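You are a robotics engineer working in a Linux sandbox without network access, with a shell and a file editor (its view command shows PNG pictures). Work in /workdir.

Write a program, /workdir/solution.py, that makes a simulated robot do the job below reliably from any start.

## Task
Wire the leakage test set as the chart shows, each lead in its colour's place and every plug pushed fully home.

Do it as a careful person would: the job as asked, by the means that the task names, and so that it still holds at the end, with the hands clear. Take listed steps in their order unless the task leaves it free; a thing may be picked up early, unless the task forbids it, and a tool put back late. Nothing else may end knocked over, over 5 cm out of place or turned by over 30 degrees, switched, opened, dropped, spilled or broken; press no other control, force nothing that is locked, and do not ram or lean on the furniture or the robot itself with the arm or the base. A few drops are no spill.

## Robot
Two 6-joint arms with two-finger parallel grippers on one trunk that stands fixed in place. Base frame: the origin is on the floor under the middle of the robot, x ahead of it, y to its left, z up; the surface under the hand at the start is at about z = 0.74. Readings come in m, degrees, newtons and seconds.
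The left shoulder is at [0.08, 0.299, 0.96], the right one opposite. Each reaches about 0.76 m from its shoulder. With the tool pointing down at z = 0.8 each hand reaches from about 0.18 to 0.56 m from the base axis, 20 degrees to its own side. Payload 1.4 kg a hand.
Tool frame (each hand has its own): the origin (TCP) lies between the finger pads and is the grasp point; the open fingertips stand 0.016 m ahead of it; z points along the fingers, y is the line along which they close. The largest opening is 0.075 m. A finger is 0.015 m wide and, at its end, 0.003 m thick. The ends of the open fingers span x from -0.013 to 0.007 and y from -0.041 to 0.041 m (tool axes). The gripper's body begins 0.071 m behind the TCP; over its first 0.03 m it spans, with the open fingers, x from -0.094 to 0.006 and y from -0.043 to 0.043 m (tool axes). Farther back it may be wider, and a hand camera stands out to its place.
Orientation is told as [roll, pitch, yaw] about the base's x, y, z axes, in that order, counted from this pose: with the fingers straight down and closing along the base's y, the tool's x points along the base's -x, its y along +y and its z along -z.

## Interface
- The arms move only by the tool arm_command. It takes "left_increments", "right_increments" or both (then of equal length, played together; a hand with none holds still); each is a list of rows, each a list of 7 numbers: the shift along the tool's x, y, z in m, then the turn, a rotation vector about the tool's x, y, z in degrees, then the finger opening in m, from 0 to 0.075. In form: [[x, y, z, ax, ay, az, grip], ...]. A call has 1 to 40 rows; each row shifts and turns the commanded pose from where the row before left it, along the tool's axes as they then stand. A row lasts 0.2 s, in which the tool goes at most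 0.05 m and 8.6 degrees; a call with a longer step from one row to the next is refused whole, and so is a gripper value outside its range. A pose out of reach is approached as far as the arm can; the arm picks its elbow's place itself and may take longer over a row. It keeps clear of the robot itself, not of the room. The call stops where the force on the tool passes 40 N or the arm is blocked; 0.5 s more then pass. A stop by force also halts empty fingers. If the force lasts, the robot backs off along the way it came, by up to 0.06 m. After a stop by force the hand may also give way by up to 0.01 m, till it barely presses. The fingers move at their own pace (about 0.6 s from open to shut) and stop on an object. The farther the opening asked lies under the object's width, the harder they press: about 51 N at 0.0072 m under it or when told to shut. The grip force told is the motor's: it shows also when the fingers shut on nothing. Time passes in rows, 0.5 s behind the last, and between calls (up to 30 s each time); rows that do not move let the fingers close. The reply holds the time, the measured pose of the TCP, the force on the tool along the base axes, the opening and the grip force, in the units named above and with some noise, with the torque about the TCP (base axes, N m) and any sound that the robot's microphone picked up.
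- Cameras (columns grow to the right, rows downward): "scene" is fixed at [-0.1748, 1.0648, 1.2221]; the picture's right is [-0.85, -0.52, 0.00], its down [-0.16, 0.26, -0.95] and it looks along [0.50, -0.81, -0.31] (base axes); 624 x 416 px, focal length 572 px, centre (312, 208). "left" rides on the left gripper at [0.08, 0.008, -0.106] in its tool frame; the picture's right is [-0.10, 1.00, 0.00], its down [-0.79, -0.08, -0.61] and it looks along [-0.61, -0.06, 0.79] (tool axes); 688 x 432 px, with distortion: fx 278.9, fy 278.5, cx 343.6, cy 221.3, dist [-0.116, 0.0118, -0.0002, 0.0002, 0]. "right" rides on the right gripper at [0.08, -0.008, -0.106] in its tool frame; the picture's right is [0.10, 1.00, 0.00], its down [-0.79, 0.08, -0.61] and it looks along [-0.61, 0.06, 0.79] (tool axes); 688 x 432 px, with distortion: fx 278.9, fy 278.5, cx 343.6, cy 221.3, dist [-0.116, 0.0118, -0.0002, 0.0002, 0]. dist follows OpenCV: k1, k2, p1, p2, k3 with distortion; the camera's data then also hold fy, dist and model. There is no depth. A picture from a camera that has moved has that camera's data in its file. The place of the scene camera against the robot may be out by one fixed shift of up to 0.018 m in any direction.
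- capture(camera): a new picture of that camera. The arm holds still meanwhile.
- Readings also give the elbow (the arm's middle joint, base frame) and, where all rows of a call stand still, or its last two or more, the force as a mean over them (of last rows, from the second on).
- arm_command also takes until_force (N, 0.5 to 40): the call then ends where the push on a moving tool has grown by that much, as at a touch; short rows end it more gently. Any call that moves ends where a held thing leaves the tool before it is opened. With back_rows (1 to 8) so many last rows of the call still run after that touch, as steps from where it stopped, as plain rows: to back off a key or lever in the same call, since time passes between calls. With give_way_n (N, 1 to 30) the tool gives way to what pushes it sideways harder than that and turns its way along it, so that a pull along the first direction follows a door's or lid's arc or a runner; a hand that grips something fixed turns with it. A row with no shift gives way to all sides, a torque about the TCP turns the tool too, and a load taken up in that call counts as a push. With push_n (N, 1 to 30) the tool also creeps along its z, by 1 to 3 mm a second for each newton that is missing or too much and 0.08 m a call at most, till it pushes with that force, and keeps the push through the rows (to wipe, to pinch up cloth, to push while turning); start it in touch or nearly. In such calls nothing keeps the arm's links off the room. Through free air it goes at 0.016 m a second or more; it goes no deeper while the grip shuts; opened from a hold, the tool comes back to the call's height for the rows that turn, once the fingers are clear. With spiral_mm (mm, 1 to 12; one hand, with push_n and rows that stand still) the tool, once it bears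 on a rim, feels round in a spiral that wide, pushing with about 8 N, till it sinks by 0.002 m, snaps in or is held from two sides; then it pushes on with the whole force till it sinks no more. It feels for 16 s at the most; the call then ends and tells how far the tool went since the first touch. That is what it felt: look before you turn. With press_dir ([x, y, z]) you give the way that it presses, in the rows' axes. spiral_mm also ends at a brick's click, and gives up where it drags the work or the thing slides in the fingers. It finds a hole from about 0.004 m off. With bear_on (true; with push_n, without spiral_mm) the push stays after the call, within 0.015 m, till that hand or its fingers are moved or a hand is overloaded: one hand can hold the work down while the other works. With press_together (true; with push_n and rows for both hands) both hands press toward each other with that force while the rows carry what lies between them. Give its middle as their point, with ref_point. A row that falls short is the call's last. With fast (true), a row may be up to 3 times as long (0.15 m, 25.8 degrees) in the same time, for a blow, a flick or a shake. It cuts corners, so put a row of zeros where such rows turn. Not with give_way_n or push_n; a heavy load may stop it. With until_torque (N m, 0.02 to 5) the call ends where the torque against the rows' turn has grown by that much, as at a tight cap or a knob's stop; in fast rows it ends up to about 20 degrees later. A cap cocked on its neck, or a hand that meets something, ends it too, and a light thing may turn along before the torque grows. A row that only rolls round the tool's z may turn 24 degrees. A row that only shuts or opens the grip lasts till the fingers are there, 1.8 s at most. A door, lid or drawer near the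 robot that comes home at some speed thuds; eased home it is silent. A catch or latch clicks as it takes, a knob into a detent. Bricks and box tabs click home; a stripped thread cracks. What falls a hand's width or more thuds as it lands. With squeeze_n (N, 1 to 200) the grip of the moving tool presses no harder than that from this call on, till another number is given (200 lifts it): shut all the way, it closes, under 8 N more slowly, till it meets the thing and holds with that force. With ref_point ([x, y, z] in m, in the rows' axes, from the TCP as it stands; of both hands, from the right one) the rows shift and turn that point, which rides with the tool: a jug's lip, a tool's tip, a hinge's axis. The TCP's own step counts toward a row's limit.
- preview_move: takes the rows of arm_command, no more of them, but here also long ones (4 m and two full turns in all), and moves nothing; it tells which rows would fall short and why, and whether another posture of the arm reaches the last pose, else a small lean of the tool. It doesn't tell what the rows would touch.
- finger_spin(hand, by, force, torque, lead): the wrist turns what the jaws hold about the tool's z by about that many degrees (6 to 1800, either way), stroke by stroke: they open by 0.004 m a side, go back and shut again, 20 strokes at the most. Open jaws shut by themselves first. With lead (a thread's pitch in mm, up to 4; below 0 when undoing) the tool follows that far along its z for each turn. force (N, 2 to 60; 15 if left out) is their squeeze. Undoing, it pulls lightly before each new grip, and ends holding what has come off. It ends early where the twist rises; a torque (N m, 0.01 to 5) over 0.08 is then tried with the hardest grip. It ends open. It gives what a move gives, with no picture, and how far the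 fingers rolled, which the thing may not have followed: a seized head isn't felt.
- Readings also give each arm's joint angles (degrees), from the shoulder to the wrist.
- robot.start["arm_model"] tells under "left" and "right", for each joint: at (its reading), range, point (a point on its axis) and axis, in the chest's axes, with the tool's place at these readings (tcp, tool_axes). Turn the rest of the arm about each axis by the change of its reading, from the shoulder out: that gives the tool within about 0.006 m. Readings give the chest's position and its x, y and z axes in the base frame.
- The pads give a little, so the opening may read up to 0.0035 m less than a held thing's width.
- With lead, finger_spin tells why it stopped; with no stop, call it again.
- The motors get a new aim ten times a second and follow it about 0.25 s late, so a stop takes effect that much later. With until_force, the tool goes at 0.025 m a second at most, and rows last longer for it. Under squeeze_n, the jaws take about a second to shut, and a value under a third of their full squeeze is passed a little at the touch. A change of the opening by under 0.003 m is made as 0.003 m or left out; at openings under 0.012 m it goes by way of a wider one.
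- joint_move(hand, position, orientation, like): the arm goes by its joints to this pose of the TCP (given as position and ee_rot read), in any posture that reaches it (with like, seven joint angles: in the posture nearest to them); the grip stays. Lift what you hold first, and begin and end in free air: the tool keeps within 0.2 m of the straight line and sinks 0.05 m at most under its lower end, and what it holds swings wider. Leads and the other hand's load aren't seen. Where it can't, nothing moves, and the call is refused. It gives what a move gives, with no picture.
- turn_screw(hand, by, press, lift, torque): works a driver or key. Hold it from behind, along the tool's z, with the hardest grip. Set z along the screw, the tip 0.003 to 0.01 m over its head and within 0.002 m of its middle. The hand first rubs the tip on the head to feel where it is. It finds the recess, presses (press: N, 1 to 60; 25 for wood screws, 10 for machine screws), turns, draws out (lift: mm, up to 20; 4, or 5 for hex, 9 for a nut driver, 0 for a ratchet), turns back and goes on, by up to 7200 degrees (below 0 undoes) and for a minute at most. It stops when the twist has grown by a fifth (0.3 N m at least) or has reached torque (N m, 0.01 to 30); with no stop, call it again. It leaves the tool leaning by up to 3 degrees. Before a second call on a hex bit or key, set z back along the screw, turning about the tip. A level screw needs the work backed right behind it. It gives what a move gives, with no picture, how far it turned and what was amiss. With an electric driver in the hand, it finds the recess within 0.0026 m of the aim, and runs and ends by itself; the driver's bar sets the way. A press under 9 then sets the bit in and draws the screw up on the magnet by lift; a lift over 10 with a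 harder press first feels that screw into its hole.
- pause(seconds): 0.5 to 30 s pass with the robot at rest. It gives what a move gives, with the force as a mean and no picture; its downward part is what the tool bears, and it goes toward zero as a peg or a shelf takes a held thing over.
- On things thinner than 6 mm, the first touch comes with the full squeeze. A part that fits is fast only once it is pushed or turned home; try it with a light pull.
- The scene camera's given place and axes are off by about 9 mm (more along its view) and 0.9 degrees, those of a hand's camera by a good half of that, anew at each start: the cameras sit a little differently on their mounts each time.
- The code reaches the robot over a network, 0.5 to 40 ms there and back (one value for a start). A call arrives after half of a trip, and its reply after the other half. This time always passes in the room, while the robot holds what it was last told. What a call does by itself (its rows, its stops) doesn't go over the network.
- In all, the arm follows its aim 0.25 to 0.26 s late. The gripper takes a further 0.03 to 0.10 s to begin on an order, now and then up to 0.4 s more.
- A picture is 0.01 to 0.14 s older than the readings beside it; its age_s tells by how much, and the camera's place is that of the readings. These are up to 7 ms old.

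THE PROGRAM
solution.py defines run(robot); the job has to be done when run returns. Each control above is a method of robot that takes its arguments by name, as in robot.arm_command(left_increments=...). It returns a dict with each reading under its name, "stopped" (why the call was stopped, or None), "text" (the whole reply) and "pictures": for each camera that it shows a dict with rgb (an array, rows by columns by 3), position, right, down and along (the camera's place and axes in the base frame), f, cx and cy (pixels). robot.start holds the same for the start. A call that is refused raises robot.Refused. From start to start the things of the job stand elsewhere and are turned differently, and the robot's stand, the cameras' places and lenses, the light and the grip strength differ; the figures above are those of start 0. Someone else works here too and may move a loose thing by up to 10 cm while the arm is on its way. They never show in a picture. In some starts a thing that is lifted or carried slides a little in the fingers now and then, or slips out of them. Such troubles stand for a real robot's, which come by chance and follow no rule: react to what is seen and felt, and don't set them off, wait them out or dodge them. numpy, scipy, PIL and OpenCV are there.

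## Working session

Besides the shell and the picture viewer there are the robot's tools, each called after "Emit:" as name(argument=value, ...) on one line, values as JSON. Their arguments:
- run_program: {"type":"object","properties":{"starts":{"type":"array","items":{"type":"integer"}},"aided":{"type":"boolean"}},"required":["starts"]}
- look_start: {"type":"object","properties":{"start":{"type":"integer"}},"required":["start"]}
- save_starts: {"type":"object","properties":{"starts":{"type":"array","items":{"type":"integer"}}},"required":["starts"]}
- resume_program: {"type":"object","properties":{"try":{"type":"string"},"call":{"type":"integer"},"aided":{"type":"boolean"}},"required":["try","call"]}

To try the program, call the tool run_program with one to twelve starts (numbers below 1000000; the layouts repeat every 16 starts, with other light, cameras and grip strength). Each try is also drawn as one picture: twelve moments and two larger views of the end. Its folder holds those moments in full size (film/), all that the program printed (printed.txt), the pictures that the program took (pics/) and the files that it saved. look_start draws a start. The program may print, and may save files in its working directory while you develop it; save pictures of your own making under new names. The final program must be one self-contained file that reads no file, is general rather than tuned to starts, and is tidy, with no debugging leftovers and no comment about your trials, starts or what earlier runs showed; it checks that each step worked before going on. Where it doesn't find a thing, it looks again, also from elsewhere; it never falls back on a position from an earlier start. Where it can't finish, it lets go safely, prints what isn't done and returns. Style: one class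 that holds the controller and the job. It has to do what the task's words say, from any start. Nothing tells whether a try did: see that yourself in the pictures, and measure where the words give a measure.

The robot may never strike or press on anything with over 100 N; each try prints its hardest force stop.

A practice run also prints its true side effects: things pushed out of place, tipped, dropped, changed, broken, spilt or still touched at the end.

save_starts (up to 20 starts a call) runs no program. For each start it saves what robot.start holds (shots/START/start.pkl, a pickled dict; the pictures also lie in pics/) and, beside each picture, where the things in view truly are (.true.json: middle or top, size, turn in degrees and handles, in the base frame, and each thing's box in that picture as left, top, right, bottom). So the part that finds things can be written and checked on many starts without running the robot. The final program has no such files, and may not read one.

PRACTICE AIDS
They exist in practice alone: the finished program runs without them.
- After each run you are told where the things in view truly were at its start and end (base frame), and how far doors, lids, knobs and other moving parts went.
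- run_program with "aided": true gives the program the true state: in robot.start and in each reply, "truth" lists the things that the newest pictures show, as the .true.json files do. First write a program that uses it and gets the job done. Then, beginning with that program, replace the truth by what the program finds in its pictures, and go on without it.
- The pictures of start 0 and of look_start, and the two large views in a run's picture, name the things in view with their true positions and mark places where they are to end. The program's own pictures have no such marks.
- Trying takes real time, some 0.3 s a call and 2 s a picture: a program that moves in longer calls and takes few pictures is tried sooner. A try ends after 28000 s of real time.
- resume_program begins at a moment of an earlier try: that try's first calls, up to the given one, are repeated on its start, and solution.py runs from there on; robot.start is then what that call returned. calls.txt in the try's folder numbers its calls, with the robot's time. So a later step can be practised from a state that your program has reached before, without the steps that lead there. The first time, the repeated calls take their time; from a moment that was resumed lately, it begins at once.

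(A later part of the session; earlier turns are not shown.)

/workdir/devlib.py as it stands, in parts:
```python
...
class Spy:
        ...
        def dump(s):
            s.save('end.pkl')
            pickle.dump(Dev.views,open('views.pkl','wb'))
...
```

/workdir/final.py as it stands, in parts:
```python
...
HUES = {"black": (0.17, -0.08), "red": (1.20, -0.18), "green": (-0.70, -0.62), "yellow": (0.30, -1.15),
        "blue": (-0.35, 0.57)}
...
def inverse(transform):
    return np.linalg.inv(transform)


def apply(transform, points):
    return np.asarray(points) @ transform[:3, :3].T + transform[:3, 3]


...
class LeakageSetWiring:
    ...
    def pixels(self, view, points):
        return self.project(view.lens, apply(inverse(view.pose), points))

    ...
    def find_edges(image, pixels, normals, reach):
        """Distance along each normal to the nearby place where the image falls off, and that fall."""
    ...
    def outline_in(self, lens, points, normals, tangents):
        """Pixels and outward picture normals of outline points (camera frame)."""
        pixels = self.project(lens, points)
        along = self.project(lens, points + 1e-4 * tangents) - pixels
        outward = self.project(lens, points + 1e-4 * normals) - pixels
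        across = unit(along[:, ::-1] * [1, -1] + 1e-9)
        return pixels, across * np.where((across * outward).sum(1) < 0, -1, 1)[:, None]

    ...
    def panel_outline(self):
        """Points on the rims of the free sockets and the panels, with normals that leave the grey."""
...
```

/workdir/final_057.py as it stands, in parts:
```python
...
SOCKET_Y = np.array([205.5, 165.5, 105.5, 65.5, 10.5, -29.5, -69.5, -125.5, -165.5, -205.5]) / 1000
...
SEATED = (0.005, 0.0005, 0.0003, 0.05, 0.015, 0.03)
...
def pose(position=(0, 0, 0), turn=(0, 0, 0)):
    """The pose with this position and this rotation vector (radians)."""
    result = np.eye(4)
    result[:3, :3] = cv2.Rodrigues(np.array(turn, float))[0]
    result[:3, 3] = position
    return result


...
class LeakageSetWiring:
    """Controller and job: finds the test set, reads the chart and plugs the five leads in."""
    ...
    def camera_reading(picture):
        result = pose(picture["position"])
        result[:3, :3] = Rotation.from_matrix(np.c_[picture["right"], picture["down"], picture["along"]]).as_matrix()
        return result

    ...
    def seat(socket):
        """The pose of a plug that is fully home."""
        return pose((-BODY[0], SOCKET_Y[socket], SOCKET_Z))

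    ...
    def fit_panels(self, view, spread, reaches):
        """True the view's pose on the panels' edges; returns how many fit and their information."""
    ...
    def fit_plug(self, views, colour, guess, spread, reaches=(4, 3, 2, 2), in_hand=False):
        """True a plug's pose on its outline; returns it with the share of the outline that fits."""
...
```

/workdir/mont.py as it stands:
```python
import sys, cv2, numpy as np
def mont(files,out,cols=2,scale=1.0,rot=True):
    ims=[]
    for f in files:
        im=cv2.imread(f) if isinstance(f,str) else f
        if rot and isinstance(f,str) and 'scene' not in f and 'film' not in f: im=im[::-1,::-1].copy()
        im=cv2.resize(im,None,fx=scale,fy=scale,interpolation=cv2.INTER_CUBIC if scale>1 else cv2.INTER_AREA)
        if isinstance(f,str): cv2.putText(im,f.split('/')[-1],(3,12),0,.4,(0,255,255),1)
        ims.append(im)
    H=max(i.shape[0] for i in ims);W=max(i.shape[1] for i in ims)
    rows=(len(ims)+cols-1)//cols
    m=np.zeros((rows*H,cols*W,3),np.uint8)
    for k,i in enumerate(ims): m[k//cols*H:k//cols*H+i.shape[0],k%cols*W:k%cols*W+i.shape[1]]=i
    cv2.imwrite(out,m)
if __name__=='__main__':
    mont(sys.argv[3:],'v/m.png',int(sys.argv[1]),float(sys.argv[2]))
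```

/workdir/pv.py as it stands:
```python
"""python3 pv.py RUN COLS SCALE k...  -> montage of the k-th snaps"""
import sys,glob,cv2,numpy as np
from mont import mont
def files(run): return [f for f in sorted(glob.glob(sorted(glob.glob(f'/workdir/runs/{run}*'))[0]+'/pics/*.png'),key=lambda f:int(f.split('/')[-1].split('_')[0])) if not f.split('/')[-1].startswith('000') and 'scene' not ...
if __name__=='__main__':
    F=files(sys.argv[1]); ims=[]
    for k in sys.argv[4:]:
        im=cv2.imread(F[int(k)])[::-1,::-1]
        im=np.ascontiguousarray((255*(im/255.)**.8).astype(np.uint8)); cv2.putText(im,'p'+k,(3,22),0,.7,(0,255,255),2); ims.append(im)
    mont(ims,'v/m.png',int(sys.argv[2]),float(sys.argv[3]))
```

```bash
cd /workdir; cat dev.py devlib.py; cat t36.py; cat sm.py; cat probe.py; ls -t *.py | head -20
```

```text
import numpy as np, pickle, os, time
from scipy.spatial.transform import Rotation as Rot
R0=np.diag([-1.,1,-1])
def rot(e): return Rot.from_euler('xyz',e,degrees=True).as_matrix()@R0
def ori(yaw,tilt,roll=0): return rot([roll,-tilt,yaw])
class C:
    def __init__(s,robot,verbose=False):
        s.r=robot; s.last=robot.start; s.log=[]; s.verbose=verbose
        s.cmd={h:s.pose(h) for h in('left','right')}; s.grip={h:s.last[h+'_finger_gap'] for h in('left','right')}
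    def pose(s,h): return np.array(s.last[h+'_position']),rot(s.last[h+'_ee_rot'])
    def move(s,h,p,R,grip=None,step=.03,still=0,**kw):
        p0,Ra=s.cmd[h]; p=np.array(p,float)
        if grip is not None: s.grip[h]=grip
        rv=Rot.from_matrix(Ra.T@R).as_rotvec()
        n=int(max(1,np.ceil(np.linalg.norm(p-p0)/step),np.ceil(np.degrees(np.linalg.norm(rv))/7)))
        rows=[];Rc=Ra
        for i in range(n):
            rows.append([*(Rc.T@(p-p0)/n),*np.degrees(rv/n),s.grip[h]]); Rc=Rc@Rot.from_rotvec(rv/n).as_matrix()
        rows+=[[0]*6+[s.grip[h]]]*still
        s.last=s.r.arm_command(**{h+'_increments':[[float(v) for v in r] for r in rows]},**kw); s.cmd[h]=(p,R)
        q,Q=s.pose(h)
        if s.verbose or s.last['stopped']: print(h,'cmd',p.round(4),'err',((q-p)*1000).round(1),np.degrees(Rot.from_matrix(Q@R.T).as_rotvec()).round(1),'F',s.last[h+'_ft_force'],'gap',s.last[h+'_finger_gap'],s.last['stopped'],'t',s.last['clock'])
    def cap(s,h):
        o=s.r.capture(camera=h); s.log.append(dict(cam=h,pic=o['pictures'][h],truth=o.get('truth'),read={k:v for k,v in s.last.items() if k not in('pictures','truth','arm_model')})); return o
    def save(s): pickle.dump(s.log,open('log.pkl','wb'))
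import pickle,time,numpy as np,cv2,os
np.set_printoptions(suppress=True,precision=4,linewidth=170)
def source(parts=None):
    import glob
    return ''.join(open(f).read() for f in sorted(glob.glob('/workdir/src/*.py')) if parts is None or f.split('/')[-1][0] in parts)
class Spy:
    """logs calls of the robot"""
    def __init__(s,r): s.r=r; s.start=r.start; s.Refused=r.Refused; s.n=0; s.truth=r.start.get('truth'); s.log=[]; s.last=r.start
    def __getattr__(s,name):
        def f(**kw):
            o=getattr(s.r,name)(**kw); s.n+=1
            if o.get('truth'): s.truth=o['truth']
            if 'clock' in o: s.last=o
            if o.get('stopped'): print('   [stop]',s.n,o['stopped'].split('(the readings')[0].split('; the comm')[0])
            if 'passed its limit' in str(o.get('stopped')): print('   [LIMIT]',s.n,name,{k:(len(v) if isinstance(v,list) else v) for k,v in kw.items()},o['text'].replace('\n',' ; '))
            if 'out of reach' in o.get('text',''): print('   [short]',s.n,o['text'].split('out of reach')[1].split('\n')[0][-90:])
            ex={k:v for k,v in o.items() if not k.startswith(('left','right','chest')) and k not in('text','pictures','truth','clock','stopped','taken')}
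            ex={k:v for k,v in ex.items() if not k.startswith('stop')}
            if ex: print('   [extra]',s.n,ex)
            return o
        return f
def mm(v): return (np.asarray(v)*1e3).round(1)
def revive(cls,robot,path):
    r=Spy(robot); w=cls.__new__(cls); w.__dict__.update(pickle.load(open(path,'rb'))); w.robot=r; w.reading=r.pause(seconds=.5); return r,w
def dev_class(G):
    """subclass that logs views and compares with the truth"""
    B=G['LeakageSetWiring']; apply=G['apply']; heading=G['heading']
    class Dev(B):
        views=[]
        def snap(s,hand):
            v=B.snap(s,hand); Dev.views.append(dict(hand=hand,pose=v.pose,gap=v.gap,n=s.robot.n,plugged=dict(s.plugged),truth=s.robot.truth,tips=s.fingertips[hand],lens={k:x for k,x in v.lens.items() if k!='rgb'})); return v
        def look(s,hand):
            v=B.look(s,hand); Dev.views[-1]['pose']=v.pose; return v
        def play(s,hand,rows,**o):
            st=B.play(s,hand,rows,**o); import sys as _s
            f=_s._getframe(1); names=[]
            while f and f.f_code.co_name not in('run',): names.append(f.f_code.co_name); f=f.f_back
            h=s.where(hand)
            print(s.robot.n,'%.1f'%s.reading['clock'],hand[0],'<'.join(names[:4]),len(rows),mm(h[:3,3]),np.round(s.reading[hand+'_ft_force']).astype(int),'g%.1f'%(1e3*s.reading[hand+'_finger_gap']),str(st)[:12] if st else '',file=open('trace.txt','a'))
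            return st
        def locate(s,c):
            s.save('state%d.pkl'%s.robot.n); s.dump(); s.count=getattr(s,'count',0)+1
            if s.count>getattr(s,'limit',36): raise RuntimeError('limit')
            return B.locate(s,c)
        def origin(s):
            return np.array([min((.49,.54),key=lambda x:abs(x-s.errors[0])),min((-.072,-.022,.028,.078,.128,.178),key=lambda y:abs(y-s.errors[1])),.74])
        def note(s,tag,colour,p,val):
            t=''
            T=[t for t in (s.robot.truth or []) if t['name']==colour+' banana plug']
            if T:
                c=apply(p,[.0085,0,0]); k=min(T,key=lambda t:np.linalg.norm(t['centre']-s.origin()-c))
                t=' err %s %.0f tilt %s'%(mm(c-(k['centre']-s.origin())),(np.degrees(heading(p))-k['yaw']+45)%90-45,k['tilt'])
            print(' %s %s n%d p%d %s h%.0f p%.1f q%.3f gap%.1f%s'%(tag,colour,s.robot.n,len(Dev.views)-1,mm(p[:3,3]),np.degrees(heading(p)),np.degrees(np.arcsin(p[2,0])),val,1e3*s.reading[s.working+'_finger_gap'],t))
        def save(s,name='state.pkl'):
            pickle.dump({k:v for k,v in s.__dict__.items() if k not in('robot','reading')},open(name,'wb'))
        def dump(s):
            s.save('end.pkl')
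            pickle.dump(Dev.views,open('views.pkl','wb'))
    return Dev
import pickle,glob,json,cv2,numpy as np,os,sys
from types import SimpleNamespace as NS
from multiprocessing import Pool
np.set_printoptions(suppress=True,precision=3,linewidth=170)
src=open('final.py').read()
if len(sys.argv)>1: src=src.replace('< 0.17) & (np.abs(height) < 0.07)','< 0.26) & (np.abs(height) < 0.1)')
src=src.replace("        row, matched, discs = best\n","        row, matched, discs = best; view.row=row; view.m=matched.sum(); view.sc=best_score\n")
G={}; exec(src,G); globals().update(G)
st=pickle.load(open('shots/247/start.pkl','rb'))
def one(a):
    n,hand,F=a; out=[]
    for f in F:
        w=LeakageSetWiring(NS(start=st)); L=json.load(open(f[:-3]+'json'))
        v=NS(hand=hand,lens=L,read=w.camera_reading(L),rgb=cv2.GaussianBlur(cv2.imread(f)[...,::-1].astype(np.float32),(0,0),.6),gap=.075,posture=None)
        s=w.find_sockets(v)
        out.append(None if not s else [*unit(v.row[0]-v.row[-1]),v.row[:,2].mean()+v.read[2,3]-.78,v.m,v.sc,*(v.row.mean(0)+v.read[:3,3])[:2]])
    return n,hand,out
J={}
for d in sorted(glob.glob('runs/0[23]*'))[::-1]:
    n=int(d.split('start')[1].split('_')[0])
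    for hand in HANDS:
        F=[f for f in sorted(glob.glob(d+'/pics/0??_%s.png'%hand)) if '/000_' not in f][:7]
        if len(F)==7 and int(F[0].split('/')[-1][:3])<40 and (n,hand) not in J and 'resum' not in d and open(d+'/calls.txt').read().count('\n')>400: J[n,hand]=(n,hand,F[:2])
with Pool(4) as p: R=p.map(one,list(J.values()))
pickle.dump(R,open('sock%d.pkl'%len(sys.argv),'wb'))
print(len(R),'none first',[(n,h) for n,h,o in R if o[0] is None],'none second',[(n,h) for n,h,o in R if o[1] is None])
A=np.array([o[0] for n,h,o in R if o[0]]); print(A.mean(0),A.std(0),A.min(0),A.max(0),sep='\n')
"""compact summary of runs: python3 sm.py PREFIX"""
import sys,glob,re,numpy as np
for d in sorted(glob.glob('/workdir/runs/'+sys.argv[1]+'*')):
    print('==',d.split('/')[-1]); out=''
    for l in open(d+'/printed.txt'):
        l=re.sub(r'\s+',' ',l).replace('[ ','[').strip(); w=l.split()
        if not w: continue
        err=re.search(r'err \[(.*?)\] (\S+) tilt (\S+)',l); e=[float(x) for x in err.group(1).split()] if err else None
        q=re.search(r' q(\S+)',l); n=re.search(r' n(\d+) p(\d+)',l); h=re.search(r' h(\S+) p',l)
        if w[0] in('red','green','yellow','blue','black'): print(out) if out else 0; out='%s %s %s t%s/%s%s'%(w[0],w[1],w[2][0],w[3],w[4],'' if w[5]=='True' else ' VIA')
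        elif w[0]=='hover': out+=' n%s p%s h%s q%.2f'%(n.group(1),n.group(2),h.group(1),float(q.group(1)))+(' ERR%s'%e if e and np.linalg.norm(e)>3 else '')+(' tilt'+err.group(3) if err and abs(float(err.group(3))-90)>2 else '')
        elif w[0]=='shut': g=float(re.search(r'gap(\S+)',l).group(1)); out+=' GAP%.0f'%g if abs(g-13.2)>1.2 else ''
        elif w[0]=='hidden': out+=' HID'+'/'.join(w[1:]) if float(w[1])>.08 or float(w[2])>.25 or float(w[3])<.45 else ''
        elif w[0]=='slide': out+=' SL%s/%s'%(w[1],w[2]) if abs(float(w[1]))>2 or float(w[2])>.15 else ''
        elif w[0]=='laid': out+=' laid'+re.search(r'\[.*?\]',l).group(0)
        elif w[0]=='[short]': out+=' SHORT'+w[1]
        elif w[0]=='near': last=e
        elif w[0]=='stand': last=None
        elif w[0]=='press':
            k=re.findall(r'(\d+)/\S+?:(\S+?)\(',l); out+=' |%s F%s/%d d%s%s'%(' '.join('%.0f'%x for x in last) if last else '',k[-1][0],len(k),k[-1][1],'' if w[-1]=='True' else ' NOSNAP'); last=None
        elif w[0]=='out':
            s,o=max(eval(l[l.index('['):])); out+=' OUT%s:%.2f/%.1f'%(w[1],s,o*1e3) if s<.7 or o>.001 else ''
        elif w[0]=='[stop]': out+=' STOP%s(%s)'%(w[1],' '.join(w[8:])[-28:])
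        elif w[0]=='found': 
            if e and np.linalg.norm(e)>6 and float(q.group(1))>.5: out+=' FALSE:%s p%s q%.2f'%(w[1],n.group(2),float(q.group(1)))
        elif w[0] in('first','flat','way','seen','lifted','in','[extra]'): 
            if w[0]=='[extra]' and 'snap' not in l: out+=' '+l[8:60]
        else: print(out) if out else 0; out=l[:200]
    print(out)
def run(robot):
    for text in (robot.start["text"], robot.pause(seconds=0.5)["text"]):
        print(" ; ".join(l for l in text.split("\n") if not l.startswith(("right", "chest"))))
    robot.capture(camera="left")
    robot.capture(camera="scene")
final_057.py
solution.py
final.py
final_new.py
probe3.py
probe2.py
probe.py
devlib.py
final_043.py
tl.py
final_040.py
final_030.py
t36.py
t35.py
t34.py
t33.py
final_023.py
t31.py
e7.py
e6.py
```

```bash
cd /workdir; export OMP_NUM_THREADS=1; cat > t37.py <<'E'
import glob,re,numpy as np,collections
D=collections.defaultdict(list)
for d in sorted(glob.glob('runs/0[2-4]*')):
    if int(d[5:8])<28: continue
    for l in open(d+'/printed.txt'):
        w=l.split()
        if w and w[0]=='out':
            s,o=max(eval(l[l.index('['):]))
            if s>.47: D[int(w[1])].append((s,o*1e3))
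for k in range(10):
    A=np.array(D[k]); print(k,len(A),'share %.2f'%np.median(A[:,0]),np.percentile(A[:,1],[0,1,10,50,90,99,100]).round(1))
E
python3 t37.py; cat runs/057_start615/pics/$(ls runs/057_start615/pics | grep json | sort -n | tail -1); ls runs/045*/ | head -30; cat full.py | tail -30
```

```text
0 171 share 0.84 [-1.5 -1.3 -0.8 -0.3  0.   0.3  0.4]
1 147 share 0.76 [-0.9 -0.8 -0.6 -0.4 -0.1  0.1  0.3]
2 147 share 0.96 [-0.6 -0.6 -0.4 -0.1  0.2  0.5  0.7]
3 89 share 0.80 [-0.4 -0.4 -0.3 -0.1  0.2  0.4  0.5]
4 185 share 0.78 [-1.8 -1.8 -1.2 -0.5  0.   0.4  0.4]
5 64 share 0.96 [-0.6 -0.6 -0.4 -0.1  0.2  0.4  0.4]
6 118 share 0.78 [-0.6 -0.6 -0.4 -0.2  0.1  0.3  0.4]
7 120 share 0.96 [-0.4 -0.4 -0.2  0.   0.3  0.8  1. ]
8 89 share 0.97 [-0.4 -0.3 -0.3  0.   0.4  0.6  0.7]
9 60 share 0.80 [-0.5 -0.4 -0.2 -0.   0.3  0.5  0.5]
{"position": [0.3265, -0.042, 0.9125], "right": [0.045, 0.9989, 0.0018], "down": [0.3625, -0.018, 0.9318], "along": [0.9309, -0.0412, -0.3629], "f": 278.9, "cx": 343.6, "cy": 221.3, "fy": 278.5, "dist": [-0.116, 0.0118, -0.0002, 0.0002, 0], "model": "radial", "age_s": 0.037}runs/045_start498/:
calls.txt
end.pkl
film
film.png
pics
printed.txt
solution.py
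state129.pkl
state180.pkl
state215.pkl
state263.pkl
state306.pkl
state354.pkl
state402.pkl
state450.pkl
state477.pkl
state505.pkl
state52.pkl
state534.pkl
state588.pkl
state615.pkl
state70.pkl
state74.pkl
state94.pkl
trace.txt
views.pkl

runs/045_start514/:
calls.txt
import sys,traceback,time; sys.path.insert(0,'/workdir')
from devlib import *
exec(source())
def run(robot):
    t0=time.time(); r=Spy(robot); w=dev_class(globals())(r); f=None
    try:
        w.do_job(); print(w.order); f=sorted(set(range(10))-w.checked)
    except Exception: traceback.print_exc(file=sys.stdout)
    w.dump(); import resource; print('real',round(time.time()-t0),round(time.process_time()),resource.getrusage(0).ru_maxrss>>10); print(' '*3000,'faulty',f)
```

```bash
cd /workdir; export OMP_NUM_THREADS=1; cat > t38.py <<'E'
import pickle,glob,json,cv2,numpy as np,os,sys
from types import SimpleNamespace as NS
from pv import files
np.set_printoptions(suppress=True,precision=3,linewidth=170)
G={}; exec(open('final_057.py').read(),G); globals().update(G)
st=pickle.load(open('shots/247/start.pkl','rb'))
CH='black red red yellow black blue green green yellow blue'.split()
def load(f,w):
    L=json.load(open(f[:-3]+'json')); hand='left' if 'left' in f else 'right'
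    return NS(hand=hand,lens=L,read=w.camera_reading(L),rgb=cv2.GaussianBlur(cv2.imread(f)[...,::-1].astype(np.float32),(0,0),.6),gap=.024,posture=None,maps={})
def fit(w,v,org):
    start=pose(-np.array(org))@v.read; fits=[]
    for a in np.radians(np.arange(-6,6.1,1.5)):
      for b in np.radians(np.arange(-6,6.1,1.5)):
        v.pose=start@pose(turn=(a,b,0)); v.maps.pop('clear',None)
        c,i=w.fit_panels(v,np.r_[[0.01]*3,[0.03]*3],(6,4,3,2,2)); fits.append((c,v.pose))
    c,v.pose=max(fits,key=lambda f:f[0]); v.maps.pop('clear',None); return c
if __name__=='__main__':
    F=files('057_start615'); w=LeakageSetWiring(NS(start=st)); w.chart=CH; w.plugged=dict(enumerate(CH))
    for k in [213,214,215,216,237,238,239,240,241,242]:
        v=load(F[k],w); w.bench_colour['left']=np.median(v.rgb[:60].reshape(-1,3),0)
        c=fit(w,v,(.49,.128,.74)); out=[]
        for s in range(10):
            if abs(SOCKET_Y[s]-v.pose[1,3])<.11:
                f=[w.fit_plug([v],CH[s],pose((x,0,0))@w.seat(s),SEATED,(3,2,2),in_hand=True) for x in(0,-.004,-.008)]
                p,sh=max(f,key=lambda f:f[1]); out.append('%d:%.2f/%.1f'%(s,sh,1e3*(w.seat(s)[0,3]-p[0,3])))
        print(k,c,v.pose[:3,3],*out)
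    ims=[]
    for k,(x,y) in [(213,(340,300)),(237,(340,300)),(238,(340,300)),(239,(170,310)),(241,(340,300))]:
        im=cv2.imread(F[k])[::-1,::-1][y-60:y+50,x-75:x+105]; ims.append(cv2.resize((255*(im/255.)**.7).astype(np.uint8),None,fx=5,fy=5,interpolation=cv2.INTER_CUBIC))
    from mont import mont; mont(ims,'v/m.png',2,1)
E
python3 t38.py
```

```text
213 99 [-0.157  0.194  0.169] 0:0.58/2.0 1:0.68/0.8 2:0.90/-1.1
214 117 [-0.157  0.218  0.167] 0:0.51/1.0 1:0.47/1.6
215 100 [-0.155  0.17   0.167] 0:0.56/2.0 1:0.45/1.7 2:0.90/-1.1 3:0.95/-1.6
216 146 [-0.158  0.095  0.171] 1:0.75/3.9 2:0.97/-0.1 3:0.76/0.0 4:0.74/-1.2
237 98 [-0.16   0.192  0.168] 0:0.70/1.4 1:0.70/0.5 2:0.92/-0.9
238 114 [-0.157  0.215  0.165] 0:0.64/-1.1 1:0.46/1.9 2:0.88/-0.3
239 145 [-0.158  0.099  0.169] 0:0.77/2.9 1:0.69/2.0 2:0.96/0.2 3:0.75/0.1 4:0.72/-0.9
240 56 [-0.171 -0.031  0.169] 3:0.26/7.5 4:0.43/1.0 5:0.75/13.1 6:0.73/9.5 7:0.92/4.0
241 85 [-0.16   0.001  0.167] 2:0.00/0.0 3:0.00/0.0 4:0.20/3.5 5:0.00/0.0 6:0.00/0.0
242 52 [-0.165 -0.175  0.17 ] 6:0.00/0.0 7:0.00/0.0 8:0.00/0.0 9:0.00/0.0
```

View /workdir/v/m.png

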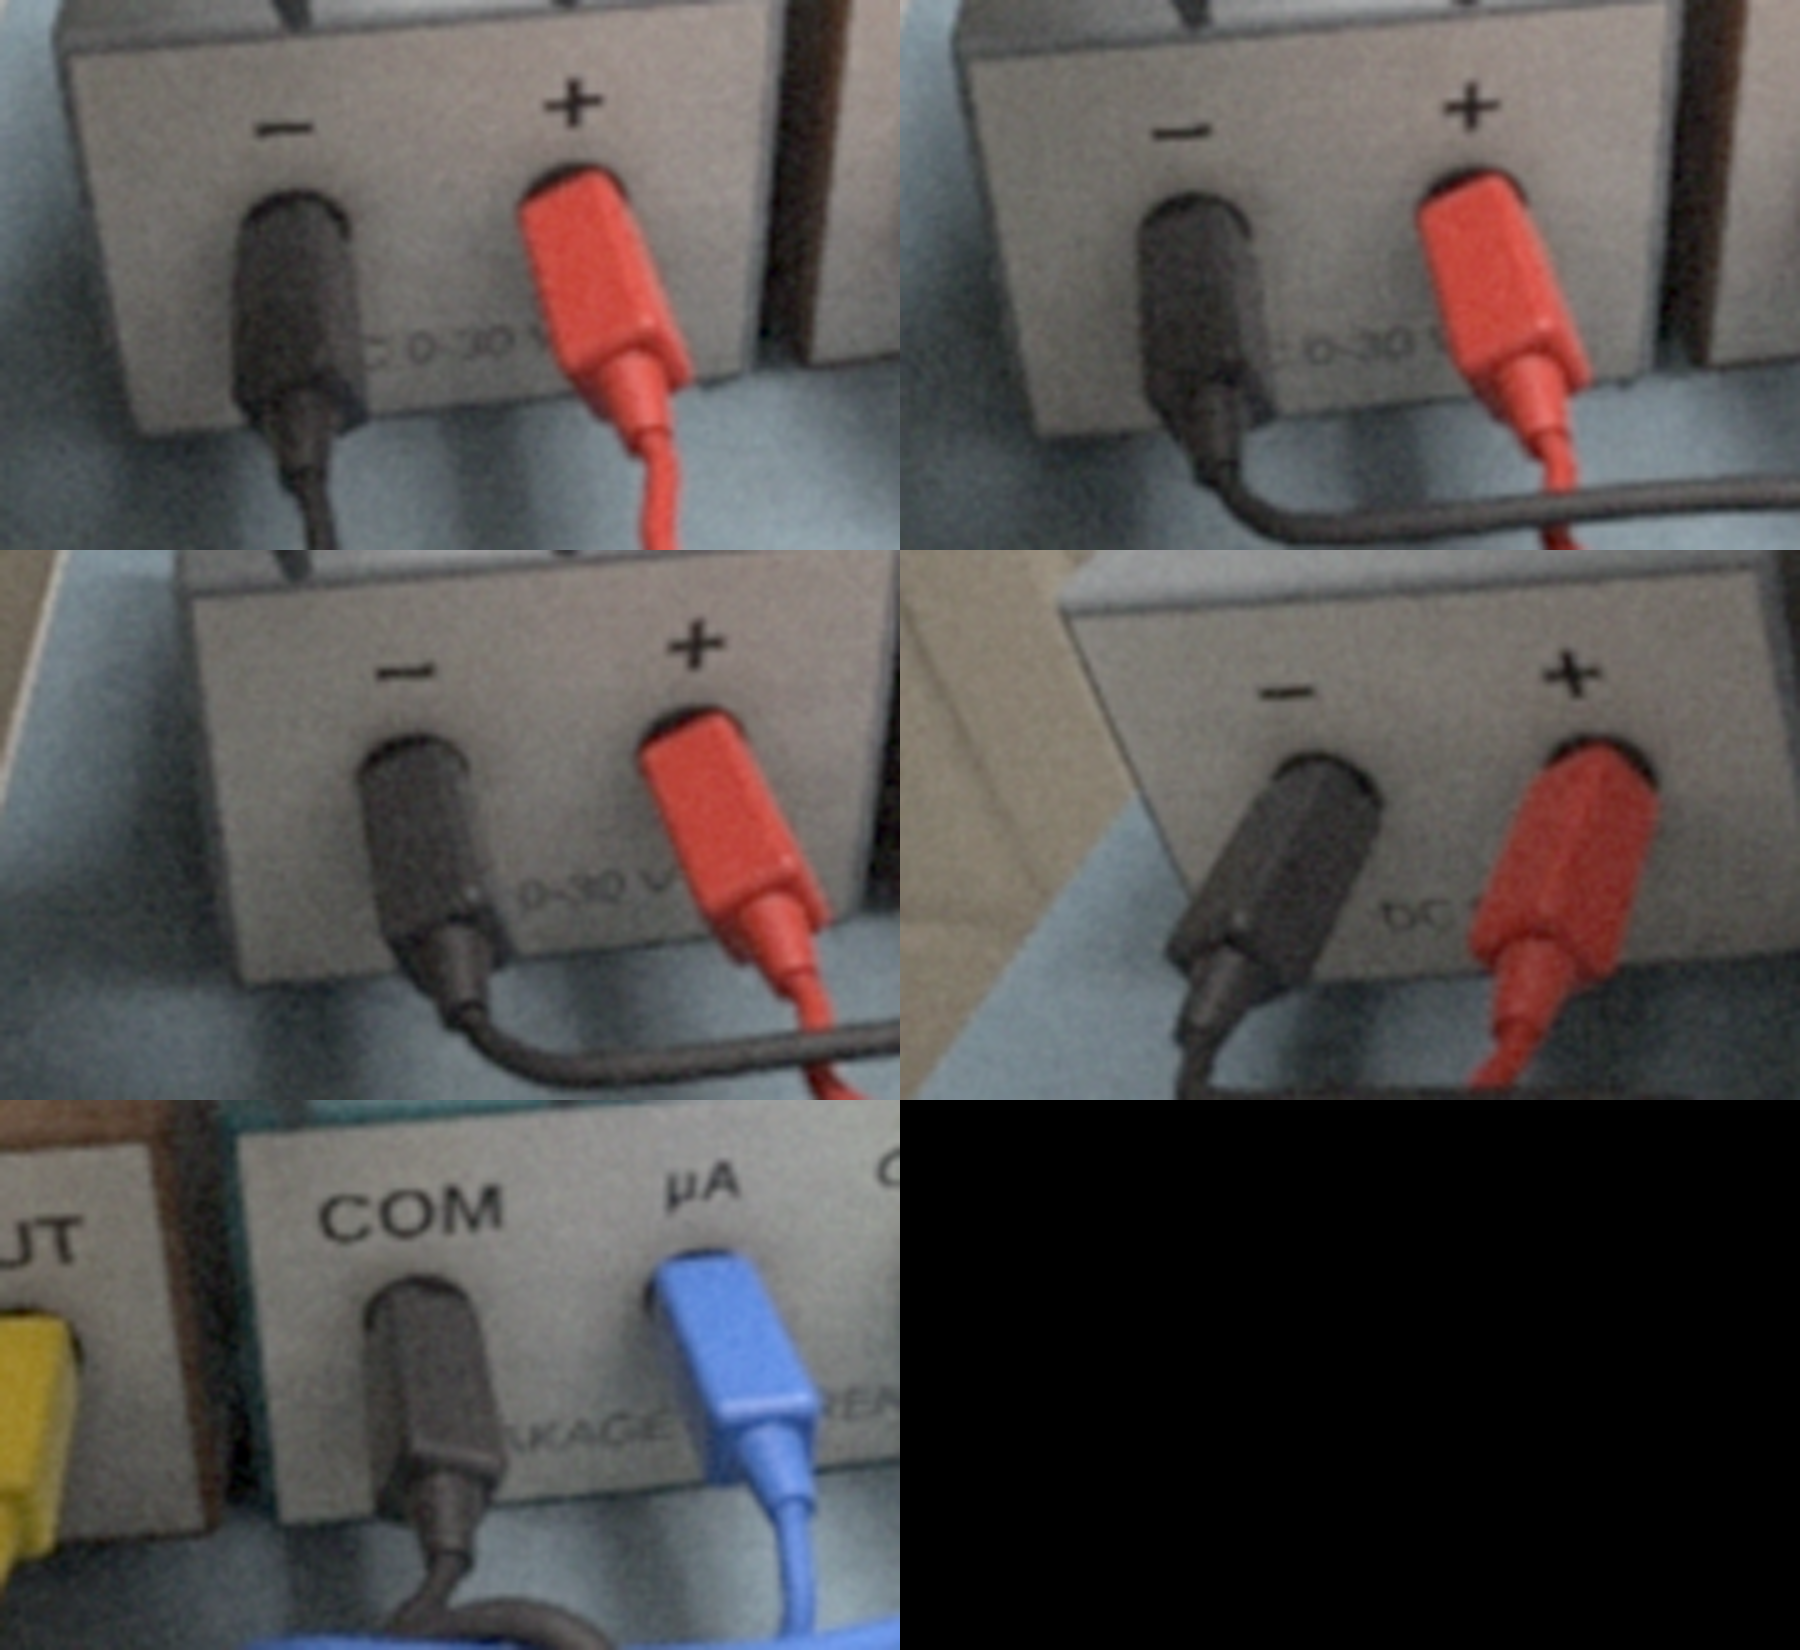

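```bash
cd /workdir; export OMP_NUM_THREADS=1; cat > t39.py <<'E'
from t38 import *
F=files('057_start615'); w=LeakageSetWiring(NS(start=st)); w.chart=CH; w.plugged=dict(enumerate(CH))
P0=G['PANELS'].copy(); prev=None
for k,f in enumerate(F):
    L=json.load(open(f[:-3]+'json')); p=np.array(L['position'])
    if 'left' in f and abs(p[0]-.33)<.015 and abs(p[2]-.912)<.01 and .17<p[1]<.3:
        v=load(f,w); w.bench_colour['left']=np.median(v.rgb[:60].reshape(-1,3),0)
        G['PANELS']=P0[1:]; c=fit(w,v,(.49,.128,.74)); base=v.pose
        res=[]
        for i in range(3):
            G['PANELS']=P0[i:i+1]; pts,nr=w.panel_outline(); best=[]
            pts=pts[:20]; nr=nr[:20]
            T=inverse(base); px,ac=w.outline_in(v.lens,apply(T,pts),nr@T[:3,:3].T,np.cross([1,0,0],nr)@T[:3,:3].T)
            off,fall=w.find_edges(v.rgb,px,ac,4); per=((w.pixels(v,pts+[-.001,0,0])-px)*ac).sum(1)
            res.append('%.1f/%.1f'%(np.median((off/per)[:10]),np.median((off/per)[10:])))
        print(k,c,p,'top edge forward by mm: supply, resistor, meter',res)
E
python3 t39.py
```

```text
65 86 [0.328 0.294 0.908] top edge forward by mm: supply, resistor, meter ['0.1/0.1', '0.0/-0.0', '0.2/0.0']
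74 112 [0.33  0.233 0.909] top edge forward by mm: supply, resistor, meter ['0.1/0.3', '0.0/-0.1', '0.1/0.1']
76 108 [0.329 0.231 0.908] top edge forward by mm: supply, resistor, meter ['0.2/0.2', '0.0/0.1', '0.0/0.0']
103 112 [0.329 0.233 0.911] top edge forward by mm: supply, resistor, meter ['0.2/0.3', '0.0/0.0', '0.1/0.1']
115 102 [0.329 0.192 0.909] top edge forward by mm: supply, resistor, meter ['0.4/0.4', '0.0/-0.1', '0.1/0.1']
127 107 [0.327 0.215 0.906] top edge forward by mm: supply, resistor, meter ['0.2/0.2', '0.0/-0.0', '0.0/0.1']
162 0 [0.327 0.262 0.917] top edge forward by mm: supply, resistor, meter ['0.5/-1.0', '1.4/2.1', '-inf/-inf']
170 108 [0.328 0.215 0.909] top edge forward by mm: supply, resistor, meter ['0.2/0.3', '0.1/-0.0', '0.1/0.1']
171 106 [0.328 0.233 0.909] top edge forward by mm: supply, resistor, meter ['0.0/0.2', '-0.0/-0.0', '0.0/0.0']
172 85 [0.327 0.261 0.907] top edge forward by mm: supply, resistor, meter ['0.1/0.1', '0.0/-0.0', '0.1/0.1']
173 117 [0.329 0.208 0.909] top edge forward by mm: supply, resistor, meter ['0.2/0.5', '0.1/-0.0', '0.1/0.1']
174 106 [0.327 0.233 0.907] top edge forward by mm: supply, resistor, meter ['0.1/0.1', '0.1/-0.1', '0.1/0.1']
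212 111 [0.328 0.235 0.91 ] top edge forward by mm: supply, resistor, meter ['-0.0/0.1', '0.0/-0.0', '0.1/0.0']
215 75 [0.33  0.295 0.909] top edge forward by mm: supply, resistor, meter ['0.1/0.2', '-0.0/-0.0', '0.0/0.0']
216 110 [0.327 0.213 0.91 ] top edge forward by mm: supply, resistor, meter ['0.3/0.4', '0.0/-0.0', '0.1/0.0']
239 109 [0.328 0.216 0.91 ] top edge forward by mm: supply, resistor, meter ['0.3/0.3', '0.1/0.0', '0.1/0.1']/workdir/t39.py:15: RuntimeWarning: divide by zero encountered in divide
  res.append('%.1f/%.1f'%(np.median((off/per)[:10]),np.median((off/per)[10:])))
```

```bash
cd /workdir; export OMP_NUM_THREADS=1; nproc; ls -d runs/0[34]* | sed 's/_start.*//' | uniq -c; cat > t40.py <<'E'
from t38 import *
S=[]
for d in sorted(glob.glob('runs/0[34]*')):
    if not os.path.exists(d+'/views.pkl') or 'resum' in d: continue
    V=pickle.load(open(d+'/views.pkl','rb')); E=pickle.load(open(d+'/end.pkl','rb')); F=files(d[5:])
    if len(F)!=len(V): print('skip',d,len(F),len(V)); continue
    org=np.array([min((.49,.54),key=lambda x:abs(x-E['errors'][0])),min((-.072,-.022,.028,.078,.128,.178),key=lambda y:abs(y-E['errors'][1])),.74])
    for f,v in zip(F,V):
        p=v['pose'][:3,3]
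        if v['plugged'] and abs(v['gap']-.024)<.003 and abs(p[2]-.168)<.008 and abs(p[0]+.158)<.01 and abs(v['pose'][1,2])<.2:
            T={}
            for s,c in v['plugged'].items():
                if abs(SOCKET_Y[s]-p[1])<.05:
                    t=[t for t in v['truth'] if t['name']==c+' banana plug' and abs(t['centre'][1]-org[1]-SOCKET_Y[s])<.005]
                    if t: T[s]=t[0]
            if T: S.append(dict(f=f,pose=v['pose'],tips=v['tips'],plugged=v['plugged'],T=T,org=org,bc=E['bench_colour'],gap=v['gap']))
pickle.dump(S,open('seat.pkl','wb')); print(len(S),sum(len(s['T']) for s in S)); print(S[-1]['T'])
A=np.array([t['centre'][0]-s['org'][0] for s in S for t in s['T'].values()]); print(np.unique(A.round(4),return_counts=True))
E
python3 t40.py
```

```text
1
     12 runs/030
     12 runs/040
      1 runs/041
     12 runs/042
     12 runs/043
      1 runs/044
      4 runs/045
      1 runs/046
      1 runs/047
      1 runs/048
      1 runs/049
396 682
{0: {'name': 'black banana plug', 'centre': [0.482, 0.233, 0.78], 'size': [0.014, 0.014, 0.049], 'yaw': -90.0, 'tilt': 91, 'foot_top_z': [0.772, 0.787]}, 1: {'name': 'red banana plug', 'centre': [0.482, 0.193, 0.78], 'size': [0.014, 0.014, 0.049], 'yaw': -90.0, 'tilt': 90, 'foot_top_z': [0.773, 0.787]}}
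(array([-0.008, -0.007]), array([663,  19]))
```

```bash
cd /workdir; export OMP_NUM_THREADS=1; cat > t41.py <<'E'
from t38 import *
import time
S=pickle.load(open('seat.pkl','rb'))[::2]
w=LeakageSetWiring(NS(start=st)); w.chart=CH
outl=LeakageSetWiring.plug_outline
def nofront(eye):
    p,n,k=outl(eye); m=~((p[:,0]>.012)&(np.abs(n[:,1])<.75)&(k==0)); return p[m],n[m],k[m]
def measure(v,s,mode):
    fits=[]; w.plug_outline=nofront if mode=='nofront' else outl
    starts=[(0,0),(-.004,0)] if mode=='old' else [(x,r) for x in(0,-.003) for r in(0,.5,-.5)]
    for x,r in starts:
        g=pose((x,0,0))@w.seat(s)@pose(turn=(r,0,0))
        p,sh=w.fit_plug([v],CH[s],g,SEATED if mode=='old' else (.005,.0004,.0004,.3,.02,.03),(3,2,2),in_hand=True)
        fits.append((sh,1e3*(w.seat(s)[0,3]-p[0,3]),np.degrees(np.arctan2(p[2,1],p[2,2]))))
    return max(fits)
M=('old','roll','nofront')
if not os.path.exists('neg.pkl'):
    F=files('057_start615'); w.plugged=dict(enumerate(CH)); N=[]
    for k in [213,214,215,216,237,238,239]:
        v=load(F[k],w); fit(w,v,(.49,.128,.74)); N.append((k,F[k],v.pose))
    pickle.dump(N,open('neg.pkl','wb'))
w.plugged=dict(enumerate(CH))
for k,f,p in pickle.load(open('neg.pkl','rb')):
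    v=load(f,w); v.pose=p; w.bench_colour['left']=np.median(v.rgb[:60].reshape(-1,3),0)
    for m in M: print(k,m,*['%d: %.2f %.1f r%.0f |'%(s,*measure(v,s,m)) for s in(0,1,2)])
t=time.time(); R=[]
for x in S:
    v=load(x['f'],w); v.pose=x['pose']; w.bench_colour=x['bc']; w.plugged=x['plugged']; w.fingertips[v.hand]=x['tips']
    for s in x['T']: R.append([s]+[measure(v,s,m) for m in M]+[x['f']])
print(time.time()-t); pickle.dump(R,open('seatres.pkl','wb'))
for c in HUES:
    for i,m in enumerate(M):
        A=np.array([r[1+i] for r in R if CH[r[0]]==c]); print(c,m,len(A),'share',np.percentile(A[:,0],[0,10,50]).round(2),'out',np.percentile(A[:,1],[0,10,50,90,98,100]).round(1),'roll',np.percentile(np.abs(A[:,2]),[50,90,98,100]).round())
E
python3 t41.py
```

```text
213 old 0: 0.58 2.0 r-2 | 1: 0.68 0.8 r-3 | 2: 0.90 -1.1 r2 |
213 roll 0: 0.86 2.3 r-25 | 1: 0.91 1.9 r-25 | 2: 0.93 -1.0 r5 |
213 nofront 0: 0.85 -0.9 r34 | 1: 0.89 1.9 r-25 | 2: 0.92 -1.0 r3 |
214 old 0: 0.51 1.0 r2 | 1: 0.47 1.6 r-4 | 2: 0.92 -0.5 r0 |
214 roll 0: 0.78 1.9 r-23 | 1: 0.95 1.8 r65 | 2: 0.92 -0.4 r-1 |
214 nofront 0: 0.80 2.2 r-24 | 1: 0.95 1.5 r63 | 2: 0.90 -0.3 r1 |
215 old 0: 0.56 2.0 r1 | 1: 0.45 1.7 r-2 | 2: 0.90 -1.1 r2 |
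215 roll 0: 0.78 2.0 r-22 | 1: 0.97 1.8 r-27 | 2: 0.93 -1.0 r3 |
215 nofront 0: 0.83 2.3 r-24 | 1: 0.95 2.0 r-27 | 2: 0.88 -0.9 r5 |
216 old 0: 0.74 1.9 r-2 | 1: 0.72 1.0 r-3 | 2: 0.97 -0.1 r-1 |
216 roll 0: 0.92 2.6 r-21 | 1: 1.00 2.5 r-25 | 2: 0.97 -0.0 r-2 |
216 nofront 0: 0.92 2.9 r-18 | 1: 1.00 2.6 r64 | 2: 0.98 0.1 r-2 |
237 old 0: 0.70 1.4 r1 | 1: 0.70 0.5 r-2 | 2: 0.92 -0.9 r2 |
237 roll 0: 0.64 1.5 r4 | 1: 0.91 1.9 r-25 | 2: 0.92 -0.8 r4 |
237 nofront 0: 0.53 -0.9 r7 | 1: 0.89 2.1 r-25 | 2: 0.90 -0.8 r3 |
238 old 0: 0.64 -1.1 r-2 | 1: 0.46 1.9 r-4 | 2: 0.88 -0.2 r0 |
238 roll 0: 0.69 1.4 r-20 | 1: 0.95 2.0 r65 | 2: 0.92 -0.2 r-1 |
238 nofront 0: 0.76 1.8 r-22 | 1: 0.92 1.8 r64 | 2: 0.90 -0.0 r-3 |
239 old 0: 0.77 2.9 r-1 | 1: 0.69 2.0 r-4 | 2: 0.96 0.2 r-2 |
239 roll 0: 0.93 1.7 r-20 | 1: 1.00 2.2 r65 | 2: 0.97 0.3 r-3 |
239 nofront 0: 0.96 2.0 r-18 | 1: 1.00 2.5 r65 | 2: 0.97 0.5 r-3 |
40.03290271759033
black old 94 share [0.51 0.57 0.79] out [-1.8 -1.3 -0.5  0.   0.2  0.6] roll [1. 2. 3. 3.]
black roll 94 share [0.62 0.67 0.82] out [-3.7 -2.9 -0.4  0.   0.4  0.7] roll [ 2. 34. 45. 47.]
black nofront 94 share [0.59 0.68 0.86] out [-4.2 -2.6 -0.2  0.4  1.1  2.4] roll [ 2. 27. 45. 45.]
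red old 91 share [0.71 0.74 0.96] out [-0.8 -0.5 -0.1  0.2  0.3  0.7] roll [1. 2. 2. 2.]
red roll 91 share [0.69 0.74 0.96] out [-1.  -0.5 -0.1  0.3  0.4  0.6] roll [1. 4. 6. 7.]
red nofront 91 share [0.64 0.69 0.95] out [-1.5 -0.5  0.1  0.4  0.6  0.8] roll [2. 4. 5. 7.]
green old 68 share [0.72 0.77 0.93] out [-0.6 -0.3 -0.   0.2  0.3  0.5] roll [1. 2. 3. 5.]
green roll 68 share [0.73 0.76 0.94] out [-0.6 -0.3 -0.   0.3  0.4  0.5] roll [2. 4. 6. 9.]
green nofront 68 share [0.68 0.71 0.92] out [-0.5 -0.2  0.2  0.5  0.7  0.8] roll [2. 4. 5. 9.]
yellow old 56 share [0.73 0.77 0.97] out [-0.4 -0.4 -0.1  0.3  0.5  0.6] roll [1. 1. 2. 2.]
yellow roll 56 share [0.76 0.77 0.97] out [-0.4 -0.3  0.   0.3  0.6  0.6] roll [1. 4. 5. 5.]
yellow nofront 56 share [0.69 0.73 0.97] out [-0.7 -0.2  0.2  0.7  0.8  0.8] roll [1. 5. 5. 7.]
blue old 29 share [0.74 0.74 0.93] out [-0.6 -0.3 -0.1  0.2  0.2  0.3] roll [1. 1. 2. 2.]
blue roll 29 share [0.74 0.75 0.95] out [-0.6 -0.2 -0.   0.2  0.3  0.4] roll [ 1.  4.  7. 10.]
blue nofront 29 share [0.68 0.69 0.94] out [-0.2  0.   0.3  0.5  0.6  0.7] roll [2. 3. 6. 7.]
```

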